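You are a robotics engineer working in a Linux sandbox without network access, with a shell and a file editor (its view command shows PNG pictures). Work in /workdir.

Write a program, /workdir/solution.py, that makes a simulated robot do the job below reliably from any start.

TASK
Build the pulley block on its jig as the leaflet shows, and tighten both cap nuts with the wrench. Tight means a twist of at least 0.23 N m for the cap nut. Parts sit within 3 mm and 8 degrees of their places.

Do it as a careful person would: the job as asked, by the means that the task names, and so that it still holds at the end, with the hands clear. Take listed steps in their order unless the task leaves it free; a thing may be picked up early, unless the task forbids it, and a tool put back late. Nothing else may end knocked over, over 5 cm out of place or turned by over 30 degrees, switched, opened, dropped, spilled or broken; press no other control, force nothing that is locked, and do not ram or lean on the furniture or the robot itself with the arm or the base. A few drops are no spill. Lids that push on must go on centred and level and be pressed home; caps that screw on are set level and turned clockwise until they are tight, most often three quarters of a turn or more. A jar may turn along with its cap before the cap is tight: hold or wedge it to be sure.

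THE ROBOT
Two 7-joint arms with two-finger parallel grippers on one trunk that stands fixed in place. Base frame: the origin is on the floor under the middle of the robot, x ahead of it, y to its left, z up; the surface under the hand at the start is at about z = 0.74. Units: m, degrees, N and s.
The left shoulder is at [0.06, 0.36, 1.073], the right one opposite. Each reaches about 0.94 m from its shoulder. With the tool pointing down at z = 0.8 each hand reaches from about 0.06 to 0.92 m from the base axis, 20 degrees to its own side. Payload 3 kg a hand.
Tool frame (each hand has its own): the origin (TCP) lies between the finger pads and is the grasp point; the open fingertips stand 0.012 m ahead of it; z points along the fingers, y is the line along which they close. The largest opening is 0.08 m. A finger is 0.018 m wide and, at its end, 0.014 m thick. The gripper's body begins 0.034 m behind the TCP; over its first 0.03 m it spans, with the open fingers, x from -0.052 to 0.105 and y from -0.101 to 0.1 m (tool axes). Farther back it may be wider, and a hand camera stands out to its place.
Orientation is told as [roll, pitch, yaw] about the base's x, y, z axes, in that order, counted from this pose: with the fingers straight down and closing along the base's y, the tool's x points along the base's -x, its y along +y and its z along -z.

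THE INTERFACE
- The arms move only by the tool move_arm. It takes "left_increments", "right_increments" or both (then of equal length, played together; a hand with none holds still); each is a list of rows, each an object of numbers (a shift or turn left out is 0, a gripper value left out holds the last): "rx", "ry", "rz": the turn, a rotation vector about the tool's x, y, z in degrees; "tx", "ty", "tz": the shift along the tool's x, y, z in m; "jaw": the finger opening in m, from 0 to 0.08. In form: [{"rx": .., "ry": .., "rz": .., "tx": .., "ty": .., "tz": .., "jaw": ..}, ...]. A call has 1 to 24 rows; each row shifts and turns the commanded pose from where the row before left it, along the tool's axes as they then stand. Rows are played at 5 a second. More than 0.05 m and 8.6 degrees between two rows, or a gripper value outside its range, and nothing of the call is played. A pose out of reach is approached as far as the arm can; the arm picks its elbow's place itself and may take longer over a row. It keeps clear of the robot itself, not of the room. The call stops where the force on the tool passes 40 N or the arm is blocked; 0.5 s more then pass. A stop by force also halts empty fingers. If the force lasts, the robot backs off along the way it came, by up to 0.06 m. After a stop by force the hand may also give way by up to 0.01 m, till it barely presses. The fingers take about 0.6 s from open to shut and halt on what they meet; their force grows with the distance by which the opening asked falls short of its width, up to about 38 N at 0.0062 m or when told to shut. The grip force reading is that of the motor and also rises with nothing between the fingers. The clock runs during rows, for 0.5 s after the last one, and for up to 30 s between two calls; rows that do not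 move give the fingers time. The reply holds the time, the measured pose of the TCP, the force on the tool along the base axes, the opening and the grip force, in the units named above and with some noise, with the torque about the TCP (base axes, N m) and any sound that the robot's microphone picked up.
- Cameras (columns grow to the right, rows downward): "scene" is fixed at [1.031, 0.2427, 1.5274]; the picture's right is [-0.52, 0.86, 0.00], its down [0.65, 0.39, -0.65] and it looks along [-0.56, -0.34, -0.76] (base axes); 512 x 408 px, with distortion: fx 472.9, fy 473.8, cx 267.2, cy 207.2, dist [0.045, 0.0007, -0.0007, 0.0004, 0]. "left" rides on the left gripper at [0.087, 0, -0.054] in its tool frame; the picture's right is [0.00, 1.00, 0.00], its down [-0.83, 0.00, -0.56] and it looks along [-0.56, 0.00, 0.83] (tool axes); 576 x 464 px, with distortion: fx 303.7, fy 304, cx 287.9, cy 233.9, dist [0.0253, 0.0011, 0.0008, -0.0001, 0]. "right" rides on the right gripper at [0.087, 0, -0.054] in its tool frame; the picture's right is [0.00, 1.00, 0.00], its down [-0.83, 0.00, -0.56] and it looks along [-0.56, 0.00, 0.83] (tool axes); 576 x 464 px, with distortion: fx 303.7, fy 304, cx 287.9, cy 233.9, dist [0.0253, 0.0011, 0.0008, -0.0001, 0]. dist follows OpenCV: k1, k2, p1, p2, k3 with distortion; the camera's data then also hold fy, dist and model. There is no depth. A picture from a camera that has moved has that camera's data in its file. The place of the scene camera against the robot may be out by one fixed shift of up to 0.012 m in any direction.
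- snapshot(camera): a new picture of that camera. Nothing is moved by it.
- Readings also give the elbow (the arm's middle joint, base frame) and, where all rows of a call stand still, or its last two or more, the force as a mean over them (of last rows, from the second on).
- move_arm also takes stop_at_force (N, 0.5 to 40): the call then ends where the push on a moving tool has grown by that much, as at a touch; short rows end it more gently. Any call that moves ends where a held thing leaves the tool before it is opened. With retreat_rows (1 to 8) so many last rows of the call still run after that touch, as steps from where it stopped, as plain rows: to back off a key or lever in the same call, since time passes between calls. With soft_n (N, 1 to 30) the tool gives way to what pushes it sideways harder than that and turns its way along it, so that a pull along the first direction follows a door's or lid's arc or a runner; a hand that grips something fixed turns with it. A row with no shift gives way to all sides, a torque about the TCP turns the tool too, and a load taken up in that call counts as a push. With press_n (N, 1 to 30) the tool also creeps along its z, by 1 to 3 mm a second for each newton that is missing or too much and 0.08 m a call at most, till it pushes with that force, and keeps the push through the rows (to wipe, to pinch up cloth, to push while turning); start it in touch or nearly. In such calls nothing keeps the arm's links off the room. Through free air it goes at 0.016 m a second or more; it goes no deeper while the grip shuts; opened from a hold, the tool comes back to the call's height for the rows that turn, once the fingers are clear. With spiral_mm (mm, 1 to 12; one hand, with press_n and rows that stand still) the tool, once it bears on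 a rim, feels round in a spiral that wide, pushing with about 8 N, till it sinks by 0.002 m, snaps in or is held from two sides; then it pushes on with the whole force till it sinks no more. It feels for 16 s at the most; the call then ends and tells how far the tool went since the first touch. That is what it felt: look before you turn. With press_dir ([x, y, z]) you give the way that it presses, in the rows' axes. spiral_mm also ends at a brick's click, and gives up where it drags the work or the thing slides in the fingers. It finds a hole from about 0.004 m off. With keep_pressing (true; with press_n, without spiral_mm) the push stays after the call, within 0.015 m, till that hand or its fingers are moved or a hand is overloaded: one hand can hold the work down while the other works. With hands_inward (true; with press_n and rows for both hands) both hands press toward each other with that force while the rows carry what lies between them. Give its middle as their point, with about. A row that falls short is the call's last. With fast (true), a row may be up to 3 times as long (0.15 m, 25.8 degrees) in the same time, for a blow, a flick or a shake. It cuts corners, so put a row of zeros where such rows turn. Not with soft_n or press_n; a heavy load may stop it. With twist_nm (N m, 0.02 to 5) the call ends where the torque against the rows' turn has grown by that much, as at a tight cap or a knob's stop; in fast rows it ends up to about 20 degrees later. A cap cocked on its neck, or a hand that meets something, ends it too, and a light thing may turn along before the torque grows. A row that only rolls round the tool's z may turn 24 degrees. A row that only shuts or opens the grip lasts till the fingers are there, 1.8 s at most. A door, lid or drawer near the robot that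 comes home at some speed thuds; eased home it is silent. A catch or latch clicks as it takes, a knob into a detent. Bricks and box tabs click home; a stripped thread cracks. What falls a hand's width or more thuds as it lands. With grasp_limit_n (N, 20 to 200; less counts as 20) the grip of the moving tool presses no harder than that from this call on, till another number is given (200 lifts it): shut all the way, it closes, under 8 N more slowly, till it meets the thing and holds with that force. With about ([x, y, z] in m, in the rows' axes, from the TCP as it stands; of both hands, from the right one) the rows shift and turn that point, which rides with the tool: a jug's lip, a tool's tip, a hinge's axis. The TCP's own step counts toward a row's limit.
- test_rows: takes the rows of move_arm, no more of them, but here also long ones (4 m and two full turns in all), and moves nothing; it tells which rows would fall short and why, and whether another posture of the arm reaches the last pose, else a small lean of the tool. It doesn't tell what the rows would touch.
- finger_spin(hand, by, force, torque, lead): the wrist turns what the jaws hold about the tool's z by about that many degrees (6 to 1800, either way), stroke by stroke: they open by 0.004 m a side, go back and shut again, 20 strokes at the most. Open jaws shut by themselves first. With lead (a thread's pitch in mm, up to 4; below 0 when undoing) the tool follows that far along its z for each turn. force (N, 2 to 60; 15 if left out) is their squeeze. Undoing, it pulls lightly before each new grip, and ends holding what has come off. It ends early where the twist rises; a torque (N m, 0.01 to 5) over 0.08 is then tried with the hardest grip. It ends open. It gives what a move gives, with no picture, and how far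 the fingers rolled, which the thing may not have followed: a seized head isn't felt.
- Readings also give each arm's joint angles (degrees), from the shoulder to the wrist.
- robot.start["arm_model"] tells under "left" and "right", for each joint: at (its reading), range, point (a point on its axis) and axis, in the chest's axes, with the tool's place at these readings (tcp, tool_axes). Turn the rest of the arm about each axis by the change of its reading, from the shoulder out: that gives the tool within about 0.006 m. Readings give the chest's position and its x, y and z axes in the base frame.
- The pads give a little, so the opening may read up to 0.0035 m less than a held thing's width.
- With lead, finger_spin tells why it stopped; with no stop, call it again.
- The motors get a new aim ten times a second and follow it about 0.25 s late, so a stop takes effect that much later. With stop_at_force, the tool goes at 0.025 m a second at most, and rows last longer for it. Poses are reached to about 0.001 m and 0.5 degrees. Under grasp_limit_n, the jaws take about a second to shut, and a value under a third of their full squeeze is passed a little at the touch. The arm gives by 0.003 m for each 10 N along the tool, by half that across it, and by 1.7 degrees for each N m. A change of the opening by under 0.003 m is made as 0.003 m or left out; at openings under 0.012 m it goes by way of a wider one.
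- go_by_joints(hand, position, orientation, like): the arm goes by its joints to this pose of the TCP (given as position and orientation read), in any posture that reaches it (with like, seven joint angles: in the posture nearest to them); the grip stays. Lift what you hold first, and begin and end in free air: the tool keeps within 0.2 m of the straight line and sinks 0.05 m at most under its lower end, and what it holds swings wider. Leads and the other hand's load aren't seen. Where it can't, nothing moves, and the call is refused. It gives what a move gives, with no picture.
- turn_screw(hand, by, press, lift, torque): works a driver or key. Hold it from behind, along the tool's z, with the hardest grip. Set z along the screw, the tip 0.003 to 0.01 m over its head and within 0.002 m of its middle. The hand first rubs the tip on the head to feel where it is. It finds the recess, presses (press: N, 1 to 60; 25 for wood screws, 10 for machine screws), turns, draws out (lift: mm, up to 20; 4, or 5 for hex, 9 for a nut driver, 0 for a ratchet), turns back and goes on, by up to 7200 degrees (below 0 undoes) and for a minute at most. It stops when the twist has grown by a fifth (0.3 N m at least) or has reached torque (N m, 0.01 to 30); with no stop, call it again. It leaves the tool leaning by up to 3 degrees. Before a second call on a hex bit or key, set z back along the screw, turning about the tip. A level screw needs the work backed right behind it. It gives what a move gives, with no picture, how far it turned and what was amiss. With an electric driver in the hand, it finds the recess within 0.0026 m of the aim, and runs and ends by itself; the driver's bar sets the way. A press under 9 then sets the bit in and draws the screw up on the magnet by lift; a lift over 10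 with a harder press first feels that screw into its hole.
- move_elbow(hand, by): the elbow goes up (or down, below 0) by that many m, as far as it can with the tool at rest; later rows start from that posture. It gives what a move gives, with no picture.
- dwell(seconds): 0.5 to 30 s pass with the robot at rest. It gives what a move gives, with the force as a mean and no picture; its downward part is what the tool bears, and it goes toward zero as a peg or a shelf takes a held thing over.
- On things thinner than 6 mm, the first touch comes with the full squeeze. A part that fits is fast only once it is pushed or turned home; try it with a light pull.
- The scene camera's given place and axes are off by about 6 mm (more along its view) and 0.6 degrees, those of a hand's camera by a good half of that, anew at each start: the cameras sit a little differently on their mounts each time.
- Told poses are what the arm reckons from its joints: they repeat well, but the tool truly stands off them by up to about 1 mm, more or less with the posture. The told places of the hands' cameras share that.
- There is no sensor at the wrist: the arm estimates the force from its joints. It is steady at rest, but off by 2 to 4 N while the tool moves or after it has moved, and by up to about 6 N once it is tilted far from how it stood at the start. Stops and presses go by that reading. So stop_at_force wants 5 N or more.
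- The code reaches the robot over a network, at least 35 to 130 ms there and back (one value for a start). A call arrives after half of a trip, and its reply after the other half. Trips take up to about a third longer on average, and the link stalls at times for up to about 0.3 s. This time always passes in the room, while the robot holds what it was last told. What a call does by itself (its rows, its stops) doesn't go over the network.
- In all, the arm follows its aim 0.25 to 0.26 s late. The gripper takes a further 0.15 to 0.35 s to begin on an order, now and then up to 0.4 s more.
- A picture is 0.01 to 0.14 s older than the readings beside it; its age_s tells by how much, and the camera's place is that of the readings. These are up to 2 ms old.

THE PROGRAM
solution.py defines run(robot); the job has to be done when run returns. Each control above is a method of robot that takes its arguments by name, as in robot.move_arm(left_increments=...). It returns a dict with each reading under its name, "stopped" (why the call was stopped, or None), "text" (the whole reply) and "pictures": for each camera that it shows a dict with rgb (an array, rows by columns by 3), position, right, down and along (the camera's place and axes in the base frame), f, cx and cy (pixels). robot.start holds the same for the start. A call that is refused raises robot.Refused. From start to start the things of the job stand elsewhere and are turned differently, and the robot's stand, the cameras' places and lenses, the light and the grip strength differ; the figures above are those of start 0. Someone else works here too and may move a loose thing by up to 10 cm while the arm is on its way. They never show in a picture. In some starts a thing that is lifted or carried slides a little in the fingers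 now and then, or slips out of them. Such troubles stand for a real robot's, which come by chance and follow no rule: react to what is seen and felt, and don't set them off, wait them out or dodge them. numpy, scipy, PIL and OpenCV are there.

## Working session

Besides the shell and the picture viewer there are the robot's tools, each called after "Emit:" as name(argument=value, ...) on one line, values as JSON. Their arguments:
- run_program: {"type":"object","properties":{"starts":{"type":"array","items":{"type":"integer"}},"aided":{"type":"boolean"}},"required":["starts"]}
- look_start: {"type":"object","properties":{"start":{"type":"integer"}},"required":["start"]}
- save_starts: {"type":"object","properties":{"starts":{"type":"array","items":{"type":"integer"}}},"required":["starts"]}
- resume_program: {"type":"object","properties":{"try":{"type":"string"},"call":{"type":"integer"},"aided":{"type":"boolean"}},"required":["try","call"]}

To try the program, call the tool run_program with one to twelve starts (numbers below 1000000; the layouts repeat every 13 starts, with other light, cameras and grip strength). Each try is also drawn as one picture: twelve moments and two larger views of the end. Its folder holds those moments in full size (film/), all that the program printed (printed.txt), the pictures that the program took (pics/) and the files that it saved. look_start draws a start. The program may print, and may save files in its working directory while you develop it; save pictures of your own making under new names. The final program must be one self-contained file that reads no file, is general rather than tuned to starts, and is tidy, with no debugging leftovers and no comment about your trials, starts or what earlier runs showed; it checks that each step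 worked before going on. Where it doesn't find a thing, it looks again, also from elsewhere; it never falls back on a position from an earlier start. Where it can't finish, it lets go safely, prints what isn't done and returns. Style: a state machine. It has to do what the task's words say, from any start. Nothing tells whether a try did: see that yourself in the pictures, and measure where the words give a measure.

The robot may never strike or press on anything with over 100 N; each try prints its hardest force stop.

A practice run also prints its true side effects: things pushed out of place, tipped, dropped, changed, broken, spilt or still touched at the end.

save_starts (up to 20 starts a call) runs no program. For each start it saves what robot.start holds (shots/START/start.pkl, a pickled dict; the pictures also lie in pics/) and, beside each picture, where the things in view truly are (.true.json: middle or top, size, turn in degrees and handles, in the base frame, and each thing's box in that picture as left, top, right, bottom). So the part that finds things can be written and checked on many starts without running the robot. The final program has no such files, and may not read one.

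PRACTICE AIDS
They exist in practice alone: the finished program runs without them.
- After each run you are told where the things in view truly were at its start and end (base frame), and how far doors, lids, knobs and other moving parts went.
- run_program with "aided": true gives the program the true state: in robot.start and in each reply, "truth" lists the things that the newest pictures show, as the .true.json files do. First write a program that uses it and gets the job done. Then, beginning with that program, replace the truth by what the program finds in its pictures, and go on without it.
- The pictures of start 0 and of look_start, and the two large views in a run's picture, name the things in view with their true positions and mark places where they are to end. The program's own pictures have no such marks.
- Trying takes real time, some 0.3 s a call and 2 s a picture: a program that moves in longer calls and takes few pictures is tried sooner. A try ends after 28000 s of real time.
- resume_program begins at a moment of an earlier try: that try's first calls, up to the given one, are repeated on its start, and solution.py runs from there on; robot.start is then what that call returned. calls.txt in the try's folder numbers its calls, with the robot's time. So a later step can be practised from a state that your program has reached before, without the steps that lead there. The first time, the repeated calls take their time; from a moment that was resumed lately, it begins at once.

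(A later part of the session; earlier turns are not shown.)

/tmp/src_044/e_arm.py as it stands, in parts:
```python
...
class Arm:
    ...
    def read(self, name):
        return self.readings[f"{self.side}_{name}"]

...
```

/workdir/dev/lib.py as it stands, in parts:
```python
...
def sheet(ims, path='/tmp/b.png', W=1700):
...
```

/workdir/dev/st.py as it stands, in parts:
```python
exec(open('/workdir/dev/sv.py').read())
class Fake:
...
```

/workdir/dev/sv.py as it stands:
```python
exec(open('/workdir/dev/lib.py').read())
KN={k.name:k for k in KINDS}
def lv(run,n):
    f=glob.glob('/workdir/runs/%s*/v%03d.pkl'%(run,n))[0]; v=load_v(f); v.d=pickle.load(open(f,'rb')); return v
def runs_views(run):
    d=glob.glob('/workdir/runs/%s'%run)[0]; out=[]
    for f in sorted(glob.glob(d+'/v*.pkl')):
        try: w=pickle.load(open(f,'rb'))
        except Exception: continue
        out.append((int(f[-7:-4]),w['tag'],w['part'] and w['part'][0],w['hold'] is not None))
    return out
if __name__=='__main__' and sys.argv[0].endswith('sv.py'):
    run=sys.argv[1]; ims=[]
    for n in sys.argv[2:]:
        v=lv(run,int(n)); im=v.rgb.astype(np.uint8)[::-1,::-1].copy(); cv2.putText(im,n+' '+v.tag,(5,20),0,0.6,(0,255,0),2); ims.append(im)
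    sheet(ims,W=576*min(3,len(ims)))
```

Emit:
run_program(starts=[43,50,45,48], aided=true)

```text
start 43: the program ran to its end; ended at 3956 s after 1192 calls; force stops 0; side effects: none; picture: runs/047_start43/film.png
truly, at the start (base frame, m): long axle sleeve middle [0.804, -0.213, 0.758], turned 37.0 degrees; nylon sheave middle [0.693, -0.075, 0.748], turned -41.0 degrees; short collar middle [0.641, -0.191, 0.746], turned -6.0 degrees; nylon sheave middle [0.579, -0.208, 0.748], turned 175.0 degrees; short collar middle [0.626, -0.115, 0.746], turned 174.0 degrees; divider disc middle [0.699, -0.297, 0.741], turned -68.0 degrees; cheek plate middle [0.615, -0.41, 0.752], turned -90.0 degrees; lifting hook middle [0.759, -0.423, 0.747], turned 107.0 degrees; cap nut middle [0.745, 0.162, 0.748], turned -106.0 degrees; cap nut middle [0.64, 0.147, 0.748], turned 94.0 degrees; blue dripper middle [0.6, 0.22, 0.754], turned -90.0 degrees; red dripper middle [0.68, 0.17, 0.754], turned -90.0 degrees; yellow dripper middle [0.6, 0.34, 0.754], turned -90.0 degrees; blanking cap middle [0.68, 0.29, 0.75], turned -90.0 degrees; wrench middle [0.84, -0.365, 0.755], turned -90.0 degrees
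truly, at the end (base frame, m): long axle sleeve middle [0.78, -0.074, 0.782], turned 88.0 degrees; nylon sheave middle [0.78, -0.074, 0.772], turned 19.0 degrees; short collar middle [0.78, -0.146, 0.77], turned -97.0 degrees; nylon sheave middle [0.78, -0.074, 0.792], turned 153.0 degrees; short collar middle [0.824, -0.075, 0.754], turned 84.0 degrees; divider disc middle [0.779, -0.074, 0.782], turned -83.0 degrees; cheek plate middle [0.615, -0.41, 0.752], turned -90.0 degrees; lifting hook middle [0.777, -0.184, 0.78], turned -90.0 degrees; cap nut middle [0.745, 0.162, 0.748], turned -106.0 degrees; cap nut middle [0.64, 0.147, 0.748], turned 94.0 degrees
the sleeve on its stud: let go for practice
the first sheave on the sleeve: let go for practice
the disc on the sleeve: let go for practice
the second sheave on the sleeve: let go for practice
the first collar on its stud: let go for practice
the hook on its stud: let go for practice
the second collar on its stud: the collar did not come up
Not done: the second collar on its stud
Not done: the cheek plate on both studs
Not done: a cap nut over the sheaves
Not done: a cap nut over the hook
Not done: tightening the nut over the hook
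Not done: tightening the nut over the sheaves
Not done: the wrench back in its place

start 50: the program ran to its end; ended at 1321 s after 453 calls; force stops 0; side effects: none; picture: runs/047_start50/film.png
truly, at the start (base frame, m): long axle sleeve middle [0.64, 0.057, 0.758], turned 15.0 degrees; nylon sheave middle [0.692, -0.006, 0.748], turned -73.0 degrees; short collar middle [0.719, 0.125, 0.746], turned 142.0 degrees; nylon sheave middle [0.601, -0.116, 0.748], turned -148.0 degrees; short collar middle [0.684, -0.219, 0.746], turned 155.0 degrees; divider disc middle [0.612, -0.297, 0.751], turned -91.0 degrees; cheek plate middle [0.615, -0.41, 0.752], turned -90.0 degrees; lifting hook middle [0.718, -0.373, 0.747], turned -12.0 degrees; cap nut middle [0.56, -0.206, 0.748], turned 30.0 degrees; cap nut middle [0.561, -0.481, 0.748], turned 100.0 degrees; red dripper middle [0.68, 0.17, 0.754], turned -90.0 degrees; blue dripper middle [0.6, 0.22, 0.754], turned -90.0 degrees; blanking cap middle [0.68, 0.29, 0.75], turned -90.0 degrees; yellow dripper middle [0.6, 0.34, 0.754], turned -90.0 degrees; wrench middle [0.84, -0.365, 0.755], turned -90.0 degrees; red dripper middle [0.68, 0.4, 0.754], turned -90.0 degrees
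truly, at the end (base frame, m): nylon sheave middle [0.78, -0.074, 0.772], turned -142.0 degrees; short collar middle [0.719, 0.125, 0.746], turned 142.0 degrees; nylon sheave middle [0.779, -0.075, 0.792], turned -162.0 degrees; short collar middle [0.886, -0.163, 0.75], turned 6.0 degrees; divider disc middle [0.78, -0.075, 0.782], turned -15.0 degrees; cheek plate middle [0.615, -0.41, 0.752], turned -90.0 degrees; lifting hook middle [0.718, -0.373, 0.747], turned -12.0 degrees; cap nut middle [0.56, -0.206, 0.748], turned 30.0 degrees; cap nut middle [0.561, -0.481, 0.748], turned 100.0 degrees
the sleeve on its stud: let go for practice
the first sheave on the sleeve: let go for practice
the disc on the sleeve: let go for practice
the disc on the sleeve: stopped in row 4 (right hand): the held thing left the tool; the commanded pose is now the measured one
the second sheave on the sleeve: let go for practice
the first collar on its stud: let go for practice
Not done: the first collar on its stud
Not done: the hook on its stud
Not done: the second collar on its stud
Not done: the cheek plate on both studs
Not done: a cap nut over the sheaves
Not done: a cap nut over the hook
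Not done: tightening the nut over the hook
Not done: tightening the nut over the sheaves
Not done: the wrench back in its place

start 45: the program ran to its end; ended at 3194 s after 1019 calls; force stops 2, the hardest at 40 N; side effects: none; picture: runs/047_start45/film.png
truly, at the start (base frame, m): long axle sleeve middle [0.729, -0.012, 0.758], turned -113.0 degrees; nylon sheave middle [0.806, 0.12, 0.748], turned 31.0 degrees; short collar middle [0.711, 0.083, 0.746], turned 77.0 degrees; nylon sheave middle [0.529, 0.218, 0.748], turned -79.0 degrees; short collar middle [0.487, -0.035, 0.746], turned -31.0 degrees; divider disc middle [0.446, 0.22, 0.748], turned -175.0 degrees; cheek plate middle [0.289, 0.182, 0.752], turned -178.0 degrees; lifting hook middle [0.288, 0.059, 0.747], turned -28.0 degrees; cap nut middle [0.607, -0.038, 0.748], turned -71.0 degrees; cap nut middle [0.624, 0.136, 0.748], turned -13.0 degrees; leaflet middle [0.609, -0.183, 0.873], turned -177.0 degrees; wrench middle [0.335, -0.04, 0.755], turned -180.0 degrees
truly, at the end (base frame, m): long axle sleeve middle [0.626, 0.02, 0.782], turned -20.0 degrees; nylon sheave middle [0.626, 0.02, 0.792], turned -97.0 degrees; short collar middle [0.554, 0.02, 0.796], turned -131.0 degrees; nylon sheave middle [0.627, 0.02, 0.772], turned 37.0 degrees; short collar middle [0.554, 0.02, 0.77], turned -65.0 degrees; divider disc middle [0.626, 0.02, 0.782], turned -129.0 degrees; cheek plate middle [0.443, -0.043, 0.742], turned -166.0 degrees; lifting hook middle [0.516, 0.022, 0.78], turned -179.0 degrees; cap nut middle [0.727, -0.04, 0.749], turned -71.0 degrees; cap nut middle [0.624, 0.136, 0.748], turned -13.0 degrees
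the sleeve on its stud: let go for practice
the first sheave on the sleeve: let go for practice
the disc on the sleeve: let go for practice
the second sheave on the sleeve: let go for practice
the first collar on its stud: let go for practice
the hook on its stud: let go for practice
the second collar on its stud: let go for practice
the cheek plate on both studs: let go for practice
Not done: the cheek plate on both studs
Not done: a cap nut over the sheaves
Not done: a cap nut over the hook
Not done: tightening the nut over the hook
Not done: tightening the nut over the sheaves
Not done: the wrench back in its place

start 48: the program ran to its end; ended at 2036 s after 632 calls; force stops 2, the hardest at 59 N; side effects: none; picture: runs/047_start48/film.png
truly, at the start (base frame, m): long axle sleeve middle [0.747, -0.154, 0.758], turned -1.0 degrees; nylon sheave middle [0.712, -0.037, 0.748], turned -111.0 degrees; short collar middle [0.81, 0.04, 0.746], turned -110.0 degrees; nylon sheave middle [0.817, -0.093, 0.748], turned 71.0 degrees; short collar middle [0.726, 0.081, 0.746], turned 134.0 degrees; divider disc middle [0.506, 0.07, 0.748], turned -178.0 degrees; cheek plate middle [0.339, -0.054, 0.742], turned -171.0 degrees; lifting hook middle [0.49, -0.088, 0.747], turned -22.0 degrees; cap nut middle [0.32, -0.128, 0.748], turned 150.0 degrees; cap nut middle [0.602, 0.028, 0.748], turned 12.0 degrees; leaflet middle [0.584, -0.365, 0.873], turned -178.0 degrees; wrench middle [0.385, -0.19, 0.755], turned -180.0 degrees
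truly, at the end (base frame, m): long axle sleeve middle [0.676, -0.13, 0.782], turned -3.0 degrees; nylon sheave middle [0.676, -0.13, 0.772], turned 25.0 degrees; short collar middle [0.81, 0.04, 0.746], turned -110.0 degrees; nylon sheave middle [0.817, -0.093, 0.748], turned 71.0 degrees; short collar middle [0.726, 0.081, 0.746], turned 134.0 degrees; divider disc middle [0.676, -0.13, 0.782], turned 99.0 degrees; cheek plate middle [0.339, -0.054, 0.742], turned -171.0 degrees; lifting hook middle [0.49, -0.088, 0.747], turned -22.0 degrees; cap nut middle [0.32, -0.128, 0.748], turned 150.0 degrees; cap nut middle [0.602, 0.028, 0.748], turned 12.0 degrees
the sleeve on its stud: let go for practice
the first sheave on the sleeve: stopped in row 10 (right hand): the held thing left the tool; the commanded pose is now the measured one
the disc on the sleeve: let go for practice
the disc on the sleeve: stopped in row 3 (right hand): the force on the tool passed its limit at 59 N (the readings are from after the stop); the commanded pose is now the measured one
the disc on the sleeve: the disc did not come up
the disc on the sleeve: the disc did not come up
the disc on the sleeve: the disc did not come up
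the disc on the sleeve: it found no way there; nothing moved
Not done: the disc on the sleeve
Not done: the second sheave on the sleeve
Not done: the first collar on its stud
Not done: the hook on its stud
Not done: the second collar on its stud
Not done: the cheek plate on both studs
Not done: a cap nut over the sheaves
Not done: a cap nut over the hook
Not done: tightening the nut over the hook
Not done: tightening the nut over the sheaves
Not done: the wrench back in its place
```

```bash
cd /workdir; for s in 43 50 45 48; do echo "=== $s"; grep -E "LETGO|   drag|EXC|passed its|^CHECK" runs/047_start$s/log.txt | grep -v "let go" | cut -c1-170; done
```

```text
=== 43
LETGO sleeve [19.73 50.25  0.  ] (829.9 -129.6 51.9 y150.0 t179.5)
CHECK sleeve call 142 t421 v47
LETGO sheave [58.52 40.52  0.  ] (820.0 -169.0 105.2 y-119.9 t179.8)
CHECK sheave call 207 t586 v65
LETGO disc [97.07 47.04  0.  ] (827.0 -206.9 41.4 y150.3 t179.8)
   drag (904.2 -192.0 32.0 y172.9 t81.6) ('right', '(907.9 -189.7 66.8 y-169.5 t157.5)', array([-28.19,  10.26,   0.  ]))
CHECK disc call 295 t841 v94
LETGO sheave [85.54 42.96  0.  ] (823.2 -195.5 44.9 y135.2 t179.6)
CHECK sheave call 351 t981 v112
LETGO collar [-5.83 42.92  0.  ] (823.1 -104.1 59.4 y164.8 t179.7)
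   drag (821.9 -104.0 8.1 y150.3 t4.2) ('right', '(827.7 -94.3 32.1 y-173.7 t172.5)', array([ 0., 30.,  0.]))
CHECK collar call 691 t2163 v259
LETGO hook [47.19 36.33  0.  ] (817.8 -120.1 61.5 y-88.7 t178.6)
   drag (840.6 -132.2 0.9 y-99.3 t0.2) ('right', '(835.2 -210.5 23.2 y153.0 t172.5)', array([ 10.26, -28.19,   0.  ]))
   drag (842.4 -150.6 0.0 y-94.3 t0.0) ('right', '(844.9 -176.3 28.8 y176.5 t158.8)', array([29.54,  5.21,  0.  ]))
   drag (864.3 -146.8 0.1 y-95.5 t0.2) ('right', '(846.8 -212.3 23.2 y162.3 t172.5)', array([-102.85, -122.57,    0.  ]))
CHECK hook call 833 t2654 v306
   drag (822.3 -74.0 0.1 y-0.0 t0.0) None
   EXC Hindered('the collar did not come up') 
   drag (822.1 -74.0 0.1 y-0.0 t0.0) None
=== 50
LETGO sleeve [65.17 49.99  0.  ] (830.3 -176.1 58.9 y-165.1 t179.5)
CHECK sleeve call 96 t282 v33
LETGO sheave [80.83 47.37  0.  ] (826.7 -191.8 75.7 y-150.0 t179.7)
CHECK sheave call 156 t439 v51
LETGO disc [11.52 44.46  0.  ] (824.6 -122.2 75.4 y-135.4 t179.8)
   EXC Hindered('stopped in row 4 (right hand): the held thing left the tool; the commanded pose is now the measured one') 
CHECK disc call 248 t677 v78
LETGO sheave [30.72 43.44  0.  ] (824.0 -141.4 53.1 y-179.6 t179.7)
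CHECK sheave call 314 t842 v98
LETGO collar [ 8.62 39.32  0.  ] (819.6 -119.3 85.9 y179.5 t179.8)
   drag (885.5 -142.4 10.0 y164.3 t90.7) ('right', '(887.5 -133.2 35.6 y-38.7 t153.0)', array([-45.  , -77.94,   0.  ]))
=== 45
LETGO sleeve [15.67 74.46  0.  ] (573.9 -55.2 96.6 y45.0 t179.6)
   drag (603.6 -28.8 8.5 y18.8 t90.1) ('left', '(607.1 -31.1 29.2 y86.3 t172.5)', array([120.,   0.,   0.]))
CHECK sleeve call 133 t420 v44
LETGO sheave [-25.56  91.71   0.  ] (615.5 -72.5 140.6 y-14.9 t179.9)
CHECK sheave call 220 t661 v73
LETGO disc [-50.95  66.45   0.  ] (640.7 -47.0 66.0 y135.1 t178.8)
CHECK disc call 280 t807 v91
LETGO sheave [-13.07  35.63   0.  ] (603.6 -16.2 89.2 y14.9 t179.8)
CHECK sheave call 340 t956 v109
LETGO collar [-12.08  61.8    0.  ] (601.8 -42.7 65.6 y44.9 t180.0)
CHECK collar call 402 t1108 v127
LETGO hook [-14.58  90.17   0.  ] (641.0 -72.6 136.5 y-179.7 t173.0)
   drag (626.3 -75.2 0.0 y160.9 t0.1) ('left', '(579.2 -29.5 25.9 y75.5 t165.0)', array([-90.,   0.,   0.]))
   drag (537.3 -76.7 0.0 y161.1 t0.1) ('left', '(485.3 -36.0 23.6 y76.1 t180.0)', array([-77.13,  91.93,   0.  ]))
CHECK hook call 519 t1484 v164
LETGO collar [25.77 44.69  0.  ] (563.5 -25.5 82.7 y-149.9 t179.4)
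CHECK collar call 577 t1623 v182
LETGO cheek plate [17.27 69.64  0.  ] (572.2 -50.2 92.1 y-0.4 t179.9)
   drag (572.9 -45.7 4.8 y0.0 t9.4) ('left', '(557.9 -25.6 25.1 y81.7 t157.5)', array([-29.54,  -5.21,   0.  ]))
   drag (544.6 -51.6 4.1 y0.5 t7.9) ('left', '(510.7 -44.9 20.9 y85.7 t180.0)', array([-160.,    0.,    0.]))
   drag (444.4 -50.5 0.2 y7.0 t0.3) ('left', '(438.3 -50.7 19.1 y102.7 t165.0)', array([-15.  ,  25.98,   0.  ]))
   drag (443.1 -43.2 0.2 y13.1 t0.2) ('left', '(454.4 -58.0 18.9 y99.5 t165.0)', array([-34.47,  28.93,   0.  ]))
   drag (443.2 -43.1 0.2 y13.1 t0.3) ('left', '(405.2 -67.6 16.6 y75.3 t172.5)', array([-42.29,  15.39,   0.  ]))
      ! 734 move_arm ['stop_at_force'] stopped in row 7 (left hand): the force on the tool passed its limit at 40 N (the readings are from after the stop)
   drag (443.2 -43.3 0.1 y13.2 t0.1) ('left', '(419.4 -61.1 17.0 y78.0 t172.5)', array([-10.26,  28.19,   0.  ]))
      ! 762 move_arm ['press_n'] stopped in row 5 (left hand): the force on the tool passed its limit at 40 N (the readings are from after the stop)
   drag (443.1 -43.2 0.2 y13.3 t0.2) ('left', '(432.2 -57.3 16.6 y89.3 t172.5)', array([-15.  ,  25.98,   0.  ]))
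   drag (443.2 -43.3 0.2 y13.1 t0.3) ('left', '(454.0 -55.6 16.1 y71.3 t180.0)', array([-38.97,  22.5 ,   0.  ]))
   drag (443.0 -43.1 0.4 y13.5 t0.5) ('right', '(423.7 -72.7 21.8 y-129.3 t153.0)', array([-34.47,  28.93,   0.  ]))
   drag (443.3 -43.4 0.3 y13.5 t0.4) ('left', '(458.9 -51.4 15.5 y68.8 t180.0)', array([-10.26,  28.19,   0.  ]))
   drag (443.1 -43.2 0.2 y13.6 t0.3) ('left', '(416.7 -74.3 17.2 y77.2 t165.0)', array([-34.47,  28.93,   0.  ]))
   drag (443.2 -43.1 0.2 y13.4 t0.2) ('left', '(444.6 -48.7 20.1 y116.7 t163.2)', array([-42.29,  15.39,   0.  ]))
   drag (443.1 -43.2 0.2 y13.6 t0.3) ('left', '(436.8 -53.3 15.6 y86.6 t180.0)', array([-22.98,  19.28,   0.  ]))
   drag (443.0 -43.1 0.2 y13.8 t0.3) ('right', '(439.5 -58.6 20.2 y-128.4 t163.2)', array([-42.29,  15.39,   0.  ]))
=== 48
LETGO sleeve [78.29 99.84  0.  ] (561.9 -231.0 102.8 y-179.8 t178.5)
CHECK sleeve call 109 t291 v37
LETGO sheave [48.63 79.74  0.  ] (591.5 -210.7 46.4 y135.2 t179.8)
CHECK sheave call 169 t443 v55
LETGO disc [13.   99.97  0.  ] (628.9 -233.3 102.8 y-45.9 t172.4)
      ! 224 move_arm [] stopped in row 5 (right hand): the force on the tool passed its limit at 53 N (the readings are from after the stop)
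      ! 225 move_arm [] stopped in row 3 (right hand): the force on the tool passed its limit at 59 N (the readings are from after the stop)
   EXC Hindered('stopped in row 3 (right hand): the force on the tool passed its limit at 59 N (the readings are from after the stop); the commanded pose is now the measu
   drag (668.5 -272.1 26.3 y29.0 t83.2) ('right', '(675.1 -270.2 54.5 y-84.5 t142.5)', array([10.26, 28.19,  0.  ]))
   drag (647.7 -275.7 33.4 y33.3 t79.2) ('right', '(657.6 -271.2 53.1 y-75.7 t135.0)', array([10.26, 28.19,  0.  ]))
   EXC Hindered('the disc did not come up') 
   EXC Hindered('the disc did not come up') 
   EXC Hindered('the disc did not come up') 
   drag (933.9 -265.7 46.9 y166.5 t84.9) ('right', '(910.3 -271.9 87.7 y-28.9 t132.6)', array([-102.85,  122.57,    0.  ]))
   drag (959.0 -181.5 42.9 y167.5 t87.6) ('right', '(939.6 -181.8 78.6 y-12.2 t135.0)', array([-206.81,  -36.47,    0.  ]))
   EXC Refused('it found no way there; nothing moved') Traceback (most recent call last):
```

```bash
cd /workdir && awk '/LETGO collar/{f=1} f' runs/047_start43/log.txt | cut -c1-190 | head -130
```

```text
LETGO collar [-5.83 42.92  0.  ] (823.1 -104.1 59.4 y164.8 t179.7)
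RECOVER collar call 374 t1042 v119
SEARCH  call 376 t1046 v119
   fallen v122 ('(822.0 -104.2 8.3 y109.9 t3.6)', 'true[1, 0, 0] y84.0 t0')
INSPECT collar call 384 t1062 v123
   seen v125 []
   fallen v125 ('(821.9 -104.0 8.1 y150.3 t4.2)', 'true[1, 0, 0] y84.0 t0')
   plan None 
DRAG collar call 391 t1093 v126
   drag (821.9 -104.0 8.1 y150.3 t4.2) ('right', '(827.7 -94.3 32.1 y-173.7 t172.5)', array([ 0., 30.,  0.]))
      ! 394 move_arm ['stop_at_force'] stopped in row 8 (right hand): touch
   feel short 5.01 (828.7 -93.8 33.1 y-173.9 t172.6) [-0.1  0.7  1.6]
SEARCH  call 396 t1134 v126
   fallen v129 ('(823.0 -75.0 8.3 y19.6 t3.5)', 'true[1, 0, 0] y84.0 t0')
INSPECT collar call 404 t1150 v130
   seen v132 []
   fallen v132 None
SURVEY  call 412 t1183 v133
   loose [('late', 615, -410), ('hook', 759, -424), ('llar', 641, -191), (' nut', 745, 162), (' nut', 639, 147)]
   cpu 52.28 MB 514
SEARCH  call 429 t1227 v141
   fallen v144 ('(902.9 -204.9 37.9 y-50.5 t47.3)', 'true[-83, 131, -28] y84.0 t0')
INSPECT collar call 437 t1273 v145
   seen v147 []
   fallen v147 None
SURVEY  call 444 t1306 v148
   loose [('late', 615, -410), ('ench', 838, -365), ('hook', 759, -424), ('llar', 640, -190), (' nut', 639, 147), (' nut', 745, 162)]
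   cpu 48.65 MB 515
SEARCH  call 460 t1344 v156
   fallen v159 None
SURVEY  call 468 t1392 v160
   loose [('late', 615, -410), ('ench', 838, -366), ('hook', 759, -424), ('llar', 640, -190), (' nut', 639, 147), (' nut', 744, 162)]
   cpu 57.03 MB 515
SEARCH  call 484 t1435 v168
   fallen v171 None
SURVEY  call 492 t1483 v172
   loose [('late', 615, -410), ('ench', 839, -365), ('hook', 759, -424), ('llar', 641, -191), (' nut', 640, 147), (' nut', 745, 162)]
   cpu 57.01 MB 515
SEARCH  call 509 t1527 v180
   fallen v183 ('(823.0 -75.1 8.1 y11.0 t2.8)', 'true[1, 0, 0] y84.0 t0')
INSPECT collar call 517 t1574 v184
   seen v186 []
   fallen v186 None
SURVEY  call 525 t1606 v187
   loose [('late', 615, -410), ('ench', 839, -365), ('hook', 759, -424), ('llar', 641, -190), (' nut', 640, 147), (' nut', 745, 162)]
   cpu 50.94 MB 519
SEARCH  call 542 t1646 v195
   fallen v198 ('(822.3 -74.6 8.8 y-109.8 t8.1)', 'true[1, 0, -1] y84.0 t0')
INSPECT collar call 550 t1693 v199
   seen v201 []
   fallen v201 None
SURVEY  call 558 t1726 v202
   loose [('late', 615, -410), ('ench', 838, -366), ('hook', 759, -424), ('llar', 640, -191), (' nut', 639, 147), (' nut', 744, 162)]
   cpu 47.07 MB 521
SEARCH  call 574 t1766 v210
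   fallen v213 ('(823.1 -75.4 8.2 y-97.6 t3.5)', 'true[1, 0, 0] y84.0 t0')
INSPECT collar call 582 t1813 v214
   seen v216 []
   fallen v216 None
SURVEY  call 590 t1842 v217
   loose [('late', 615, -410), ('hook', 759, -424), ('llar', 641, -191), (' nut', 745, 162), (' nut', 640, 147)]
   cpu 38.36 MB 521
SEARCH  call 607 t1882 v225
   fallen v228 None
SURVEY  call 615 t1928 v229
   loose [('late', 615, -410), ('ench', 838, -365), ('hook', 759, -424), ('llar', 640, -190), (' nut', 640, 147), (' nut', 745, 162)]
   cpu 28.94 MB 521
SEARCH  call 632 t1967 v237
   fallen v240 ('(823.0 -75.1 8.2 y-68.7 t3.3)', 'true[1, 0, 0] y84.0 t0')
INSPECT collar call 640 t2011 v241
   seen v243 []
   fallen v243 None
SURVEY  call 648 t2039 v244
   loose [('late', 615, -410), ('ench', 838, -365), ('hook', 759, -424), ('llar', 640, -191), (' nut', 639, 147), (' nut', 744, 162)]
   cpu 49.72 MB 521
INSPECT collar call 664 t2078 v252
   seen v254 [('(640.7 -190.5 -0.4 y0.0 t0.0)', 'true[0, -1, 1] y-6.0 t0')]
   plan ('right', '(640.7 -190.5 13.5 y-105.0 t180.0)', np.float64(1.9), np.True_) 
PICK collar call 670 t2122 v255
   refine v255 [ 0.09  0.13 -0.08] [-0.    0.01  0.  ] sh 0.76 true[0, -1, 1] y-6.0 t0
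   feel short 0.3 (640.9 -190.8 13.3 y-105.1 t179.9) [-0.7  2.4  0.4]
   hand v256 [-0.02 -0.13 -0.02] mid [-0.02 -0.   -0.21] sh 0.6 w 20.7 true[0, 0, 1] y-6.0 t0
MOUNT collar call 680 t2142 v257
   hand v257 [-0.01  0.03 -0.04] mid [ 0.   -0.01 -0.06] sh 0.58 w 20.7 true[0, 0, 0] y-95.0 t0
   feel short -0.03 (779.6 -145.7 47.5 y165.1 t179.9) [-1.6  0.9  0.4]
   hand v258 [ 0.05 -0.07 -0.02] mid [-0.    0.03  0.1 ] sh 0.55 w 20.7 true[0, 0, 0] y-95.0 t0
CHECK collar call 691 t2163 v259
   stud v260 [0.05 0.01 0.26 0.49 0.44 0.  ] sh 0.76 true[0, 0, 0] y-97.0 t0
INSPECT hook call 695 t2171 v261
   seen v263 [('(767.5 -460.1 0.1 y106.1 t0.2)', 'true[0, 1, 1] y107.0 t0'), ('(767.5 -460.1 13.1 y102.1 t179.8)', 'true[1, 2, 1] y107.0 t0')]
   plan ('right', '(767.5 -460.1 13.5 y106.1 t180.0)', np.float64(1.2), np.True_) 
PICK hook call 702 t2189 v264
   refine v264 [ 0.15 -0.16 -0.02] [ 0.03 -0.16 -0.04] sh 0.58 true[0, 1, 1] y107.0 t0
   feel short 0.2 (766.8 -460.5 13.2 y106.3 t179.8) [ 0.  -0.2 -0.8]
   hand v265 [-1.07 -0.35  0.95] mid [0.22 0.26 0.48] sh 0.55 w 26.5 true[0, 1, 0] y106.0 t1
LETGO hook [47.19 36.33  0.  ] (817.8 -120.1 61.5 y-88.7 t178.6)
RECOVER hook call 716 t2226 v266
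SEARCH  call 718 t2230 v266
   fallen v269 ('(838.2 -132.1 2.5 y-97.7 t12.5)', 'true[0, -2, 0] y-97.0 t12')
INSPECT hook call 727 t2249 v270
   seen v272 [('(840.6 -132.2 0.9 y-99.3 t0.2)', 'true[0, -2, 3] y-97.0 t12')]
   fallen v272 ('(838.2 -132.1 2.5 y-97.7 t12.6)', 'true[0, -2, 0] y-97.0 t12')
   plan None 
DRAG hook call 734 t2280 v273
   drag (840.6 -132.2 0.9 y-99.3 t0.2) ('right', '(835.2 -210.5 23.2 y153.0 t172.5)', array([ 10.26, -28.19,   0.  ]))
      ! 737 move_arm ['stop_at_force'] stopped in row 8 (right hand): touch
   feel short 9.31 (836.3 -211.6 28.5 y153.1 t172.7) [ 0.  -0.7  3. ]
SEARCH  call 739 t2318 v273
   fallen v276 ('(842.3 -150.7 0.1 y-94.2 t0.3)', 'true[-1, -2, 0] y-93.0 t0')
INSPECT hook call 747 t2334 v277
   seen v279 [('(842.4 -150.6 0.0 y-94.3 t0.0)', 'true[-1, -2, 0] y-93.0 t0'), ('(842.3 -150.6 13.0 y-98.2 t180.0)', 'true[-2, -2, 0] y-93.0 t0')]
   fallen v279 ('(842.5 -150.6 -0.5 y-94.3 t0.2)', 'true[-1, -2, 1] y-93.0 t0')
   plan None 
DRAG hook call 754 t2366 v280
   drag (842.4 -150.6 0.0 y-94.3 t0.0) ('right', '(844.9 -176.3 28.8 y176.5 t158.8)', array([29.54,  5.21,  0.  ]))
      ! 757 move_arm ['stop_at_force'] stopped in row 9 (right hand): touch
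   feel short 5.03 (846.4 -175.7 29.8 y176.5 t158.7) [-0.4  0.4  0.1]
SEARCH  call 759 t2404 v280
   fallen v283 ('(864.0 -146.7 0.3 y-95.3 t1.1)', 'true[0, -2, 1] y-95.0 t0')
INSPECT hook call 767 t2421 v284
   seen v286 [('(864.3 -146.8 0.1 y-95.5 t0.2)', 'true[0, -2, 1] y-95.0 t0'), ('(864.2 -146.8 13.1 y-99.4 t179.8)', 'true[-1, -2, 1] y-95.0 t0')]
   fallen v286 ('(864.2 -146.8 0.1 y-95.4 t0.6)', 'true[0, -2, 1] y-95.0 t0')
   plan None 
DRAG hook call 774 t2453 v287
   drag (864.3 -146.8 0.1 y-95.5 t0.2) ('right', '(846.8 -212.3 23.2 y162.3 t172.5)', array([-102.85, -122.57,    0.  ]))
      ! 777 move_arm ['stop_at_force'] stopped in row 8 (right hand): touch
   feel short 6.48 (847.1 -212.5 25.7 y162.5 t172.5) [ 1.1 -1.1  1.4]
SURVEY  call 780 t2499 v287
   loose [('late', 615, -410), ('hook', 763, -308), (' nut', 639, 147), (' nut', 745, 162)]
   cpu 49.22 MB 521
```

```bash
cd /workdir && awk '/LETGO collar/{f=1} f' runs/047_start50/log.txt | cut -c1-190 | head -60; echo; awk '/LETGO disc/{f=1} f' runs/047_start48/log.txt | grep -v "^ *File\|loose" | cut -c1-170 | head -150
```

```text
LETGO collar [ 8.62 39.32  0.  ] (819.6 -119.3 85.9 y179.5 t179.8)
RECOVER collar call 337 t899 v105
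SEARCH  call 339 t903 v105
   fallen v108 ('(888.8 -131.4 9.8 y-15.7 t90.7)', 'true[0, 1, 0] y-15.0 t90')
INSPECT collar call 347 t920 v109
   seen v111 []
   fallen v111 ('(885.5 -142.4 10.0 y164.3 t90.7)', 'true[0, 1, 0] y-15.0 t90')
   plan None 
DRAG collar call 354 t951 v112
   drag (885.5 -142.4 10.0 y164.3 t90.7) ('right', '(887.5 -133.2 35.6 y-38.7 t153.0)', array([-45.  , -77.94,   0.  ]))
      ! 356 move_arm ['stop_at_force'] stopped in row 9 (right hand): touch
   feel short 5.56 (887.8 -133.0 37.2 y-38.4 t153.2) [-0.1  0.9 -0.4]
SURVEY  call 358 t984 v112
   loose [('late', 615, -410), ('ench', 838, -366), ('hook', 717, -373), ('llar', 719, 124), (' nut', 560, -481), (' nut', 560, -206)]
   cpu 52.69 MB 510
SEARCH  call 374 t1015 v120
   fallen v123 None
SURVEY  call 382 t1064 v124
   loose [('late', 615, -410), ('ench', 838, -366), ('hook', 717, -373), ('llar', 719, 124), (' nut', 560, -206), (' nut', 679, 287)]
   cpu 48.25 MB 513
SEARCH  call 399 t1111 v132
   fallen v135 None
SURVEY  call 407 t1158 v136
   loose [('late', 615, -410), ('ench', 839, -366), ('hook', 717, -373), ('llar', 719, 124), (' nut', 560, -206), (' nut', 560, -481)]
   cpu 51.61 MB 516
SEARCH  call 424 t1201 v144
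   fallen v147 ('(887.8 -156.5 10.6 y-4.8 t96.2)', 'true[0, -1, 0] y-5.0 t90')
INSPECT collar call 432 t1249 v148
   seen v150 []
   fallen v150 ('(888.0 -157.2 9.9 y173.1 t90.7)', 'true[0, 0, 0] y-5.0 t90')
   plan ('right', '(884.4 -163.0 19.5 y0.0 t142.5)', np.float64(8.0), False) 
PICK collar call 439 t1281 v151
   refine v151 [-0.86  0.03  1.13] [-0.08 -1.1  -0.02] sh 0.66 true[0, 0, -1] y-5.0 t90
   feel short -0.19 (884.1 -162.9 18.8 y-0.1 t142.5) [-0.1  1.  -0.6]
   hand v152 [  4.91 -21.84  -4.03] mid [ 5.7  -0.37 -5.61] sh 0.65 w 11.5 true[-1, 1, -7] y0.0 t90
STAGE collar call 449 t1307 v153
STAGE collar call 449 t1307 v153
STAGE collar call 449 t1307 v153
STAGE collar call 449 t1307 v153
STAGE collar call 449 t1307 v153
STAGE collar call 449 t1307 v153
STAGE collar call 449 t1307 v153
STAGE collar call 449 t1307 v153
STAGE collar call 449 t1307 v153
STAGE collar call 449 t1307 v153
STAGE collar call 449 t1307 v153
STAGE collar call 449 t1307 v153
STAGE collar call 449 t1307 v153
STAGE collar call 449 t1307 v153
FINISH collar call 449 t1307 v153

LETGO disc [13.   99.97  0.  ] (628.9 -233.3 102.8 y-45.9 t172.4)
      ! 188 move_arm [] heard: thud
RECOVER disc call 188 t489 v62
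SEARCH  call 190 t493 v62
   fallen v65 ('(628.3 -232.3 -0.9 y-110.0 t1.5)', 'true[0, 1, 0] y-133.0 t0')
INSPECT disc call 199 t513 v66
   seen v68 [('(628.4 -232.3 0.1 y0.0 t0.2)', 'true[0, 1, -1] y-133.0 t0')]
   fallen v68 ('(628.4 -232.2 -0.4 y167.7 t0.2)', 'true[0, 1, 0] y-133.0 t0')
   plan ('right', '(628.4 -232.3 12.1 y90.0 t180.0)', np.float64(2.2), np.True_) 
PICK disc call 206 t544 v69
   refine v69 [-0.1   1.09  0.52] [-1.27 -0.03 -0.  ] sh 0.74 true[0, 0, -1] y-133.0 t0
   feel short 0.82 (628.3 -232.9 12.4 y90.2 t179.9) [ 0.6 -0.1  2. ]
   hand v70 [-0.26 -0.16  0.01] mid [ 0.64 -0.06  0.41] sh 0.74 w 54.4 true[1, 2, 0] y-134.0 t0
MOUNT disc call 213 t569 v71
   hand v71 [ 0.05  0.   -0.01] mid [-0.12  0.03  0.12] sh 0.68 w 54.4 true[0, 1, 1] y91.0 t0
      ! 221 move_arm ['stop_at_force'] stopped in row 9 (right hand): the held thing left the tool
   feel short 20.88 (676.4 -131.2 76.2 y-45.2 t179.9) [-0.4  1.   1.1]
      ! 222 move_arm ['press_n'] the right tool went since the first touch: [0.0, 0.0, 0.0] | stopped in row 3 (right hand): it sank and bears again, or is held from two 
      ! 223 move_arm ['stop_at_force'] stopped in row 3 (right hand): touch
   feel short 21.18 (676.1 -131.2 76.5 y-45.1 t180.0) [0.1 0.9 0.9]
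      ! 224 move_arm [] stopped in row 5 (right hand): the force on the tool passed its limit at 53 N (the readings are from after the stop)
MOUNT disc call 224 t593 v72
      ! 225 move_arm [] stopped in row 3 (right hand): the force on the tool passed its limit at 59 N (the readings are from after the stop)
   EXC Hindered('stopped in row 3 (right hand): the force on the tool passed its limit at 59 N (the readings are from after the stop); the commanded pose is now the measu
RECOVER disc call 225 t594 v72
SEARCH  call 227 t598 v72
   fallen v75 ('(665.7 -264.5 34.3 y-108.4 t99.8)', 'true[10, 133, 8] y99.0 t0')
INSPECT disc call 236 t619 v76
   seen v78 []
   fallen v78 ('(668.5 -272.1 26.3 y29.0 t83.2)', 'true[8, 141, 15] y99.0 t0')
   plan None 
DRAG disc call 243 t651 v79
   drag (668.5 -272.1 26.3 y29.0 t83.2) ('right', '(675.1 -270.2 54.5 y-84.5 t142.5)', array([10.26, 28.19,  0.  ]))
   feel short 1.44 (674.7 -269.8 51.9 y-84.1 t142.6) [ 0.8  2.9 -0.8]
SEARCH  call 247 t684 v79
   fallen v82 ('(646.3 -270.6 42.2 y-179.4 t86.8)', 'true[30, 142, 0] y99.0 t0')
INSPECT disc call 256 t703 v83
   seen v85 []
   fallen v85 ('(647.7 -275.7 33.4 y33.3 t79.2)', 'true[28, 144, 8] y99.0 t0')
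   plan None 
DRAG disc call 263 t735 v86
   drag (647.7 -275.7 33.4 y33.3 t79.2) ('right', '(657.6 -271.2 53.1 y-75.7 t135.0)', array([10.26, 28.19,  0.  ]))
   feel short 1.14 (657.6 -270.9 50.2 y-75.6 t135.3) [ 1.2  2.4 -1.1]
SEARCH  call 267 t765 v86
   fallen v89 ('(645.7 -287.2 52.1 y129.8 t74.9)', 'true[30, 156, -11] y99.0 t0')
INSPECT disc call 276 t784 v90
   seen v92 []
   fallen v92 ('(650.5 -282.1 52.7 y53.9 t76.0)', 'true[26, 151, -11] y99.0 t0')
   plan ('right', '(650.3 -277.1 61.2 y-86.6 t135.0)', np.float64(6.0), np.True_) 
PICK disc call 283 t815 v93
   refine v93 [-0.35  1.91  1.56] [-0.27  0.66  0.18] sh 0.53 true[26, 149, -13] y99.0 t0
   feel short -0.35 (650.2 -277.2 60.3 y-86.4 t134.9) [ 1.6  2.8 -1.9]
   EXC Hindered('the disc did not come up') 
RECOVER disc call 287 t834 v94
SURVEY  call 289 t838 v94
   cpu 55.01 MB 517
SEARCH  call 305 t867 v102
   fallen v105 ('(736.1 -273.3 45.4 y-2.5 t91.5)', 'true[-60, 142, -3] y99.0 t0')
INSPECT disc call 313 t914 v106
   seen v108 []
   fallen v108 ('(742.1 -276.1 52.3 y10.0 t78.5)', 'true[-66, 145, -11] y99.0 t0')
   plan ('right', '(741.9 -271.1 58.1 y-86.8 t135.0)', np.float64(6.2), np.True_) 
PICK disc call 320 t943 v109
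   refine v109 [-2.39  1.78  0.08] [-1.77  1.47 -0.  ] sh 0.96 true[-64, 143, -11] y99.0 t0
   feel short -0.37 (742.5 -271.2 57.2 y-86.8 t135.2) [ 2.2  2.2 -0.3]
   EXC Hindered('the disc did not come up') 
RECOVER disc call 329 t968 v110
SURVEY  call 331 t972 v110
   cpu 51.8 MB 517
SEARCH  call 347 t1000 v118
   fallen v121 ('(744.2 -267.5 30.7 y-0.2 t87.9)', 'true[-68, 136, 11] y99.0 t0')
INSPECT disc call 355 t1048 v122
   seen v124 []
   fallen v124 ('(745.9 -273.4 41.5 y-82.4 t79.2)', 'true[-70, 142, 0] y99.0 t0')
   plan ('right', '(745.7 -268.4 50.8 y-87.4 t135.0)', np.float64(5.6), np.True_) 
PICK disc call 362 t1078 v125
   refine v125 [2.9  1.43 0.05] [-0.14 -1.83 -0.  ] sh 0.97 true[-73, 140, 0] y99.0 t0
   feel short -0.03 (745.6 -268.4 50.3 y-87.1 t134.9) [ 0.   2.6 -0.3]
   EXC Hindered('the disc did not come up') 
RECOVER disc call 368 t1099 v126
SURVEY  call 370 t1103 v126
   cpu 44.77 MB 517
SEARCH  call 386 t1134 v134
   fallen v137 ('(924.7 -281.9 65.1 y-30.2 t71.7)', 'true[-249, 150, -24] y99.0 t0')
INSPECT disc call 396 t1184 v138
   seen v140 []
   fallen v140 ('(933.9 -265.7 46.9 y166.5 t84.9)', 'true[-258, 134, -5] y99.0 t0')
   plan None 
DRAG disc call 404 t1212 v141
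   drag (933.9 -265.7 46.9 y166.5 t84.9) ('right', '(910.3 -271.9 87.7 y-28.9 t132.6)', array([-102.85,  122.57,    0.  ]))
   feel short -0.27 (910.4 -272.7 83.4 y-29.1 t132.5) [ 0.2  3.2 -2. ]
      ! 408 move_arm ['press_n'] the right forearm leant on something, up to 12 N | stopped in row 17 (right hand): the arm was blocked
SURVEY  call 409 t1245 v141
   cpu 55.18 MB 518
SEARCH  call 426 t1276 v149
   fallen v152 None
SURVEY  call 434 t1324 v153
   cpu 47.82 MB 518
SEARCH  call 450 t1364 v161
   fallen v164 ('(956.8 -181.2 51.4 y-80.1 t58.7)', 'true[-281, 50, -10] y99.0 t0')
INSPECT disc call 458 t1412 v165
   seen v167 []
   fallen v167 ('(959.0 -181.5 42.9 y167.5 t87.6)', 'true[-283, 53, -1] y99.0 t0')
   plan None 
DRAG disc call 470 t1451 v168
   drag (959.0 -181.5 42.9 y167.5 t87.6) ('right', '(939.6 -181.8 78.6 y-12.2 t135.0)', array([-206.81,  -36.47,    0.  ]))
   feel short -0.53 (938.5 -181.5 74.1 y-12.3 t135.2) [ 0.   2.9 -1.5]
      ! 474 move_arm ['press_n'] the right forearm leant on something, up to 20 N | stopped in row 5 (right hand): the arm was blocked (forearm on something outside)
SURVEY  call 475 t1486 v168
      ! 482 move_elbow ['hand'] right hand out of reach, approached as far as the arm can: row 1
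      ! 484 move_arm [] right hand out of reach, approached as far as the arm can: row 7 (row 7: joint 1 at its end (1 is at the shoulder); short by 0.015 m and 1.0 degre
      ! 485 move_arm [] right hand out of reach, approached as far as the arm can: row 2 (row 2: joint 1 at its end (1 is at the shoulder); short by 0.007 m and 2.0 degre
      ! 486 move_arm [] right hand out of reach, approached as far as the arm can: row 3 (row 3: joint 1 at its end (1 is at the shoulder); short by 0.018 m and 1.0 degre
      ! 488 move_elbow ['hand'] right hand out of reach, approached as far as the arm can: row 1
      ! 491 move_elbow ['hand'] right hand out of reach, approached as far as the arm can: row 1
   cpu 44.68 MB 518
SEARCH  call 492 t1520 v173
      ! 493 move_arm [] right hand out of reach, approached as far as the arm can: row 23 (row 23: joint 1 at its end (1 is at the shoulder); short by 0.014 m and 3.0 deg
      ! 494 move_arm [] right hand out of reach, approached as far as the arm can: row 2 (row 2: joint 1 at its end (1 is at the shoulder); short by 0.015 m and 0.0 degre
   EXC Refused('it found no way there; nothing moved') Traceback (most recent call last):
    try: r = f(self)
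             ~^^^^^^
    views = self.look_around(guess.middle, 0.19 + 0.5 * lost.kind.reach, (-60, 10, 80, 150))
    views = list(filter(None, (self.look_at(point, distance, yaw, 10, arms) for yaw in yaws)))
    views = list(filter(None, (self.look_at(point, distance, yaw, 10, arms) for yaw in yaws)))
                               ~~~~~~~~~~~~^^^^^^^^^^^^^^^^^^^^^^^^^^^^^^^^
    self.travel(tool, jaw)
    ~~~~~~~~~~~^^^^^^^^^^^
    self.arm.travel(goal, self.bench.relief(), load, jaw)
    ~~~~~~~~~~~~~~~^^^^^^^^^^^^^^^^^^^^^^^^^^^^^^^^^^^^^^
    self.swing_elbow(clearest, goal[2, 3] + 0.08)
    ~~~~~~~~~~~~~~~~^^^^^^^^^^^^^^^^^^^^^^^^^^^^^
    self.call("go_by_joints", hand=self.side, position=self.read("position"),
    ~~~~~~~~~^^^^^^^^^^^^^^^^^^^^^^^^^^^^^^^^^^^^^^^^^^^^^^^^^^^^^^^^^^^^^^^^
              orientation=self.read("orientation"), like=like.tolist())
              ^^^^^^^^^^^^^^^^^^^^^^^^^^^^^^^^^^^^^^^^^^^^^^^^^^^^^^^^^
    self.readings.update(getattr(self.robot, control)(**arguments))
                         ~~~~~~~~~~~~~~~~~~~~~~~~~~~~^^^^^^^^^^^^^
    r = f(**kw); _calls[0] += 1; _t[0] = r.get('time_s', _t[0])
           ~~~~~~~~~~~~^^
Refused: it found no way there; nothing moved

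RECOVER  call 494 t1557 v173
      ! 496 move_arm [] right hand out of reach, approached as far as the arm can: row 3 (row 3: joint 1 at its end (1 is at the shoulder); short by 0.006 m and 0.0 degre
SURVEY  call 496 t1559 v173
      ! 497 move_arm [] the right forearm leant on something, up to 17 N
      ! 503 move_arm [] right hand out of reach, approached as far as the arm can: row 9 (row 9: joint 1 at its end (1 is at the shoulder); short by 0.004 m and 0.0 degre
      ! 504 move_elbow ['hand'] right hand out of reach, approached as far as the arm can: row 1
```

```bash
cd /workdir && awk '/LETGO cheek/{f=1} f' runs/047_start45/log.txt | grep -v "^ *File\|loose\|cpu" | cut -c1-170 | head -64; cat > /tmp/t6.py <<'EOF'
exec(open('/workdir/dev/sv.py').read())
ims=[]
for run,n in [('047_start48',72),('047_start48',73),('047_start48',77),('047_start43',130),('047_start43',131),('047_start43',132),('047_start45',216),('047_start45',225),('047_start45',226)]:
    v=lv(run,n); im=v.rgb.astype(np.uint8).copy(); cv2.putText(im,'%s %d %s'%(run[-2:],n,v.tag),(5,20),0,0.6,(0,255,0),2); ims.append(im)
sheet(ims,W=576*3)
EOF
python /tmp/t6.py
```

```text
LETGO cheek plate [17.27 69.64  0.  ] (572.2 -50.2 92.1 y-0.4 t179.9)
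      ! 607 move_arm [] heard: thud
RECOVER cheek plate call 607 t1688 v189
SEARCH  call 609 t1692 v189
   fallen v192 ('(573.0 -45.7 4.5 y-179.9 t9.6)', 'true[0, 1, 1] y-180.0 t9')
INSPECT cheek plate call 618 t1713 v193
   seen v195 [('(572.9 -45.7 4.8 y0.0 t9.4)', 'true[0, 1, 0] y-180.0 t9')]
   fallen v195 ('(572.9 -45.7 4.5 y-180.0 t9.4)', 'true[0, 1, 1] y-180.0 t9')
   plan None 
DRAG cheek plate call 629 t1747 v196
   drag (572.9 -45.7 4.8 y0.0 t9.4) ('left', '(557.9 -25.6 25.1 y81.7 t157.5)', array([-29.54,  -5.21,   0.  ]))
      ! 636 move_arm ['stop_at_force'] stopped in row 8 (left hand): touch
   feel short 5.13 (556.2 -26.5 26.2 y81.5 t157.5) [ 0.4 -2.3  2.6]
SEARCH  call 638 t1794 v196
   fallen v199 ('(544.7 -51.8 4.0 y0.4 t8.4)', 'true[0, 0, 0] y-180.0 t8')
INSPECT cheek plate call 646 t1812 v200
   seen v202 [('(544.6 -51.6 4.1 y0.5 t7.9)', 'true[0, 0, 0] y-180.0 t8')]
   fallen v202 ('(544.6 -51.6 3.6 y0.5 t7.9)', 'true[0, 0, 0] y-180.0 t8')
   plan None 
DRAG cheek plate call 653 t1844 v203
   drag (544.6 -51.6 4.1 y0.5 t7.9) ('left', '(510.7 -44.9 20.9 y85.7 t180.0)', array([-160.,    0.,    0.]))
      ! 655 move_arm ['stop_at_force'] stopped in row 9 (left hand): touch
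   feel short 5.87 (511.1 -46.1 22.8 y86.0 t179.6) [2.1 0.7 1.6]
      ! 657 move_arm ['press_n'] stopped in row 4 (left hand): touch
SURVEY  call 658 t1879 v203
INSPECT cheek plate call 674 t1908 v211
   seen v213 [('(444.4 -50.5 0.2 y7.0 t0.3)', 'true[1, 0, 0] y-173.0 t0')]
   plan None 
DRAG cheek plate call 680 t1952 v214
   drag (444.4 -50.5 0.2 y7.0 t0.3) ('left', '(438.3 -50.7 19.1 y102.7 t165.0)', array([-15.  ,  25.98,   0.  ]))
      ! 682 move_arm ['stop_at_force'] stopped in row 7 (left hand): touch
   feel short 4.15 (438.6 -50.9 19.2 y102.5 t165.0) [0.6 0.5 2.1]
SURVEY  call 684 t1977 v214
INSPECT cheek plate call 700 t2004 v222
   seen v224 [('(443.1 -43.2 0.2 y13.1 t0.2)', 'true[0, 0, 0] y-167.0 t0')]
   plan None 
DRAG cheek plate call 706 t2043 v225
   drag (443.1 -43.2 0.2 y13.1 t0.2) ('left', '(454.4 -58.0 18.9 y99.5 t165.0)', array([-34.47,  28.93,   0.  ]))
      ! 708 move_arm ['stop_at_force'] stopped in row 8 (left hand): touch
   feel short 4.29 (453.8 -58.4 19.2 y99.2 t165.0) [0.4 1.7 2.1]
SURVEY  call 710 t2066 v225
INSPECT cheek plate call 726 t2092 v233
   seen v235 [('(443.2 -43.1 0.2 y13.1 t0.3)', 'true[0, 0, 0] y-167.0 t0')]
   plan None 
DRAG cheek plate call 732 t2135 v236
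   drag (443.2 -43.1 0.2 y13.1 t0.3) ('left', '(405.2 -67.6 16.6 y75.3 t172.5)', array([-42.29,  15.39,   0.  ]))
      ! 734 move_arm ['stop_at_force'] stopped in row 7 (left hand): the force on the tool passed its limit at 40 N (the readings are from after the stop)
   feel short 4.89 (405.4 -67.6 17.5 y75.1 t172.7) [-0.6  1.9  0.9]
      ! 735 move_arm ['press_n'] stopped in row 6 (left hand): touch
SURVEY  call 736 t2162 v236
INSPECT cheek plate call 752 t2190 v244
   seen v246 [('(443.2 -43.3 0.1 y13.2 t0.1)', 'true[0, 0, 0] y-167.0 t0')]
   plan None 
DRAG cheek plate call 758 t2234 v247
   drag (443.2 -43.3 0.1 y13.2 t0.1) ('left', '(419.4 -61.1 17.0 y78.0 t172.5)', array([-10.26,  28.19,   0.  ]))
      ! 761 move_arm ['stop_at_force'] stopped in row 8 (left hand): touch
   feel short 4.21 (419.1 -61.4 17.2 y78.0 t172.3) [-0.8  1.8 -0.4]
      ! 762 move_arm ['press_n'] stopped in row 5 (left hand): the force on the tool passed its limit at 40 N (the readings are from after the stop)
SURVEY  call 763 t2261 v247
INSPECT cheek plate call 779 t2290 v255
   seen v257 [('(443.1 -43.2 0.2 y13.3 t0.2)', 'true[0, 0, 0] y-167.0 t0')]
   plan None 
DRAG cheek plate call 785 t2333 v258
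   drag (443.1 -43.2 0.2 y13.3 t0.2) ('left', '(432.2 -57.3 16.6 y89.3 t172.5)', array([-15.  ,  25.98,   0.  ]))
```

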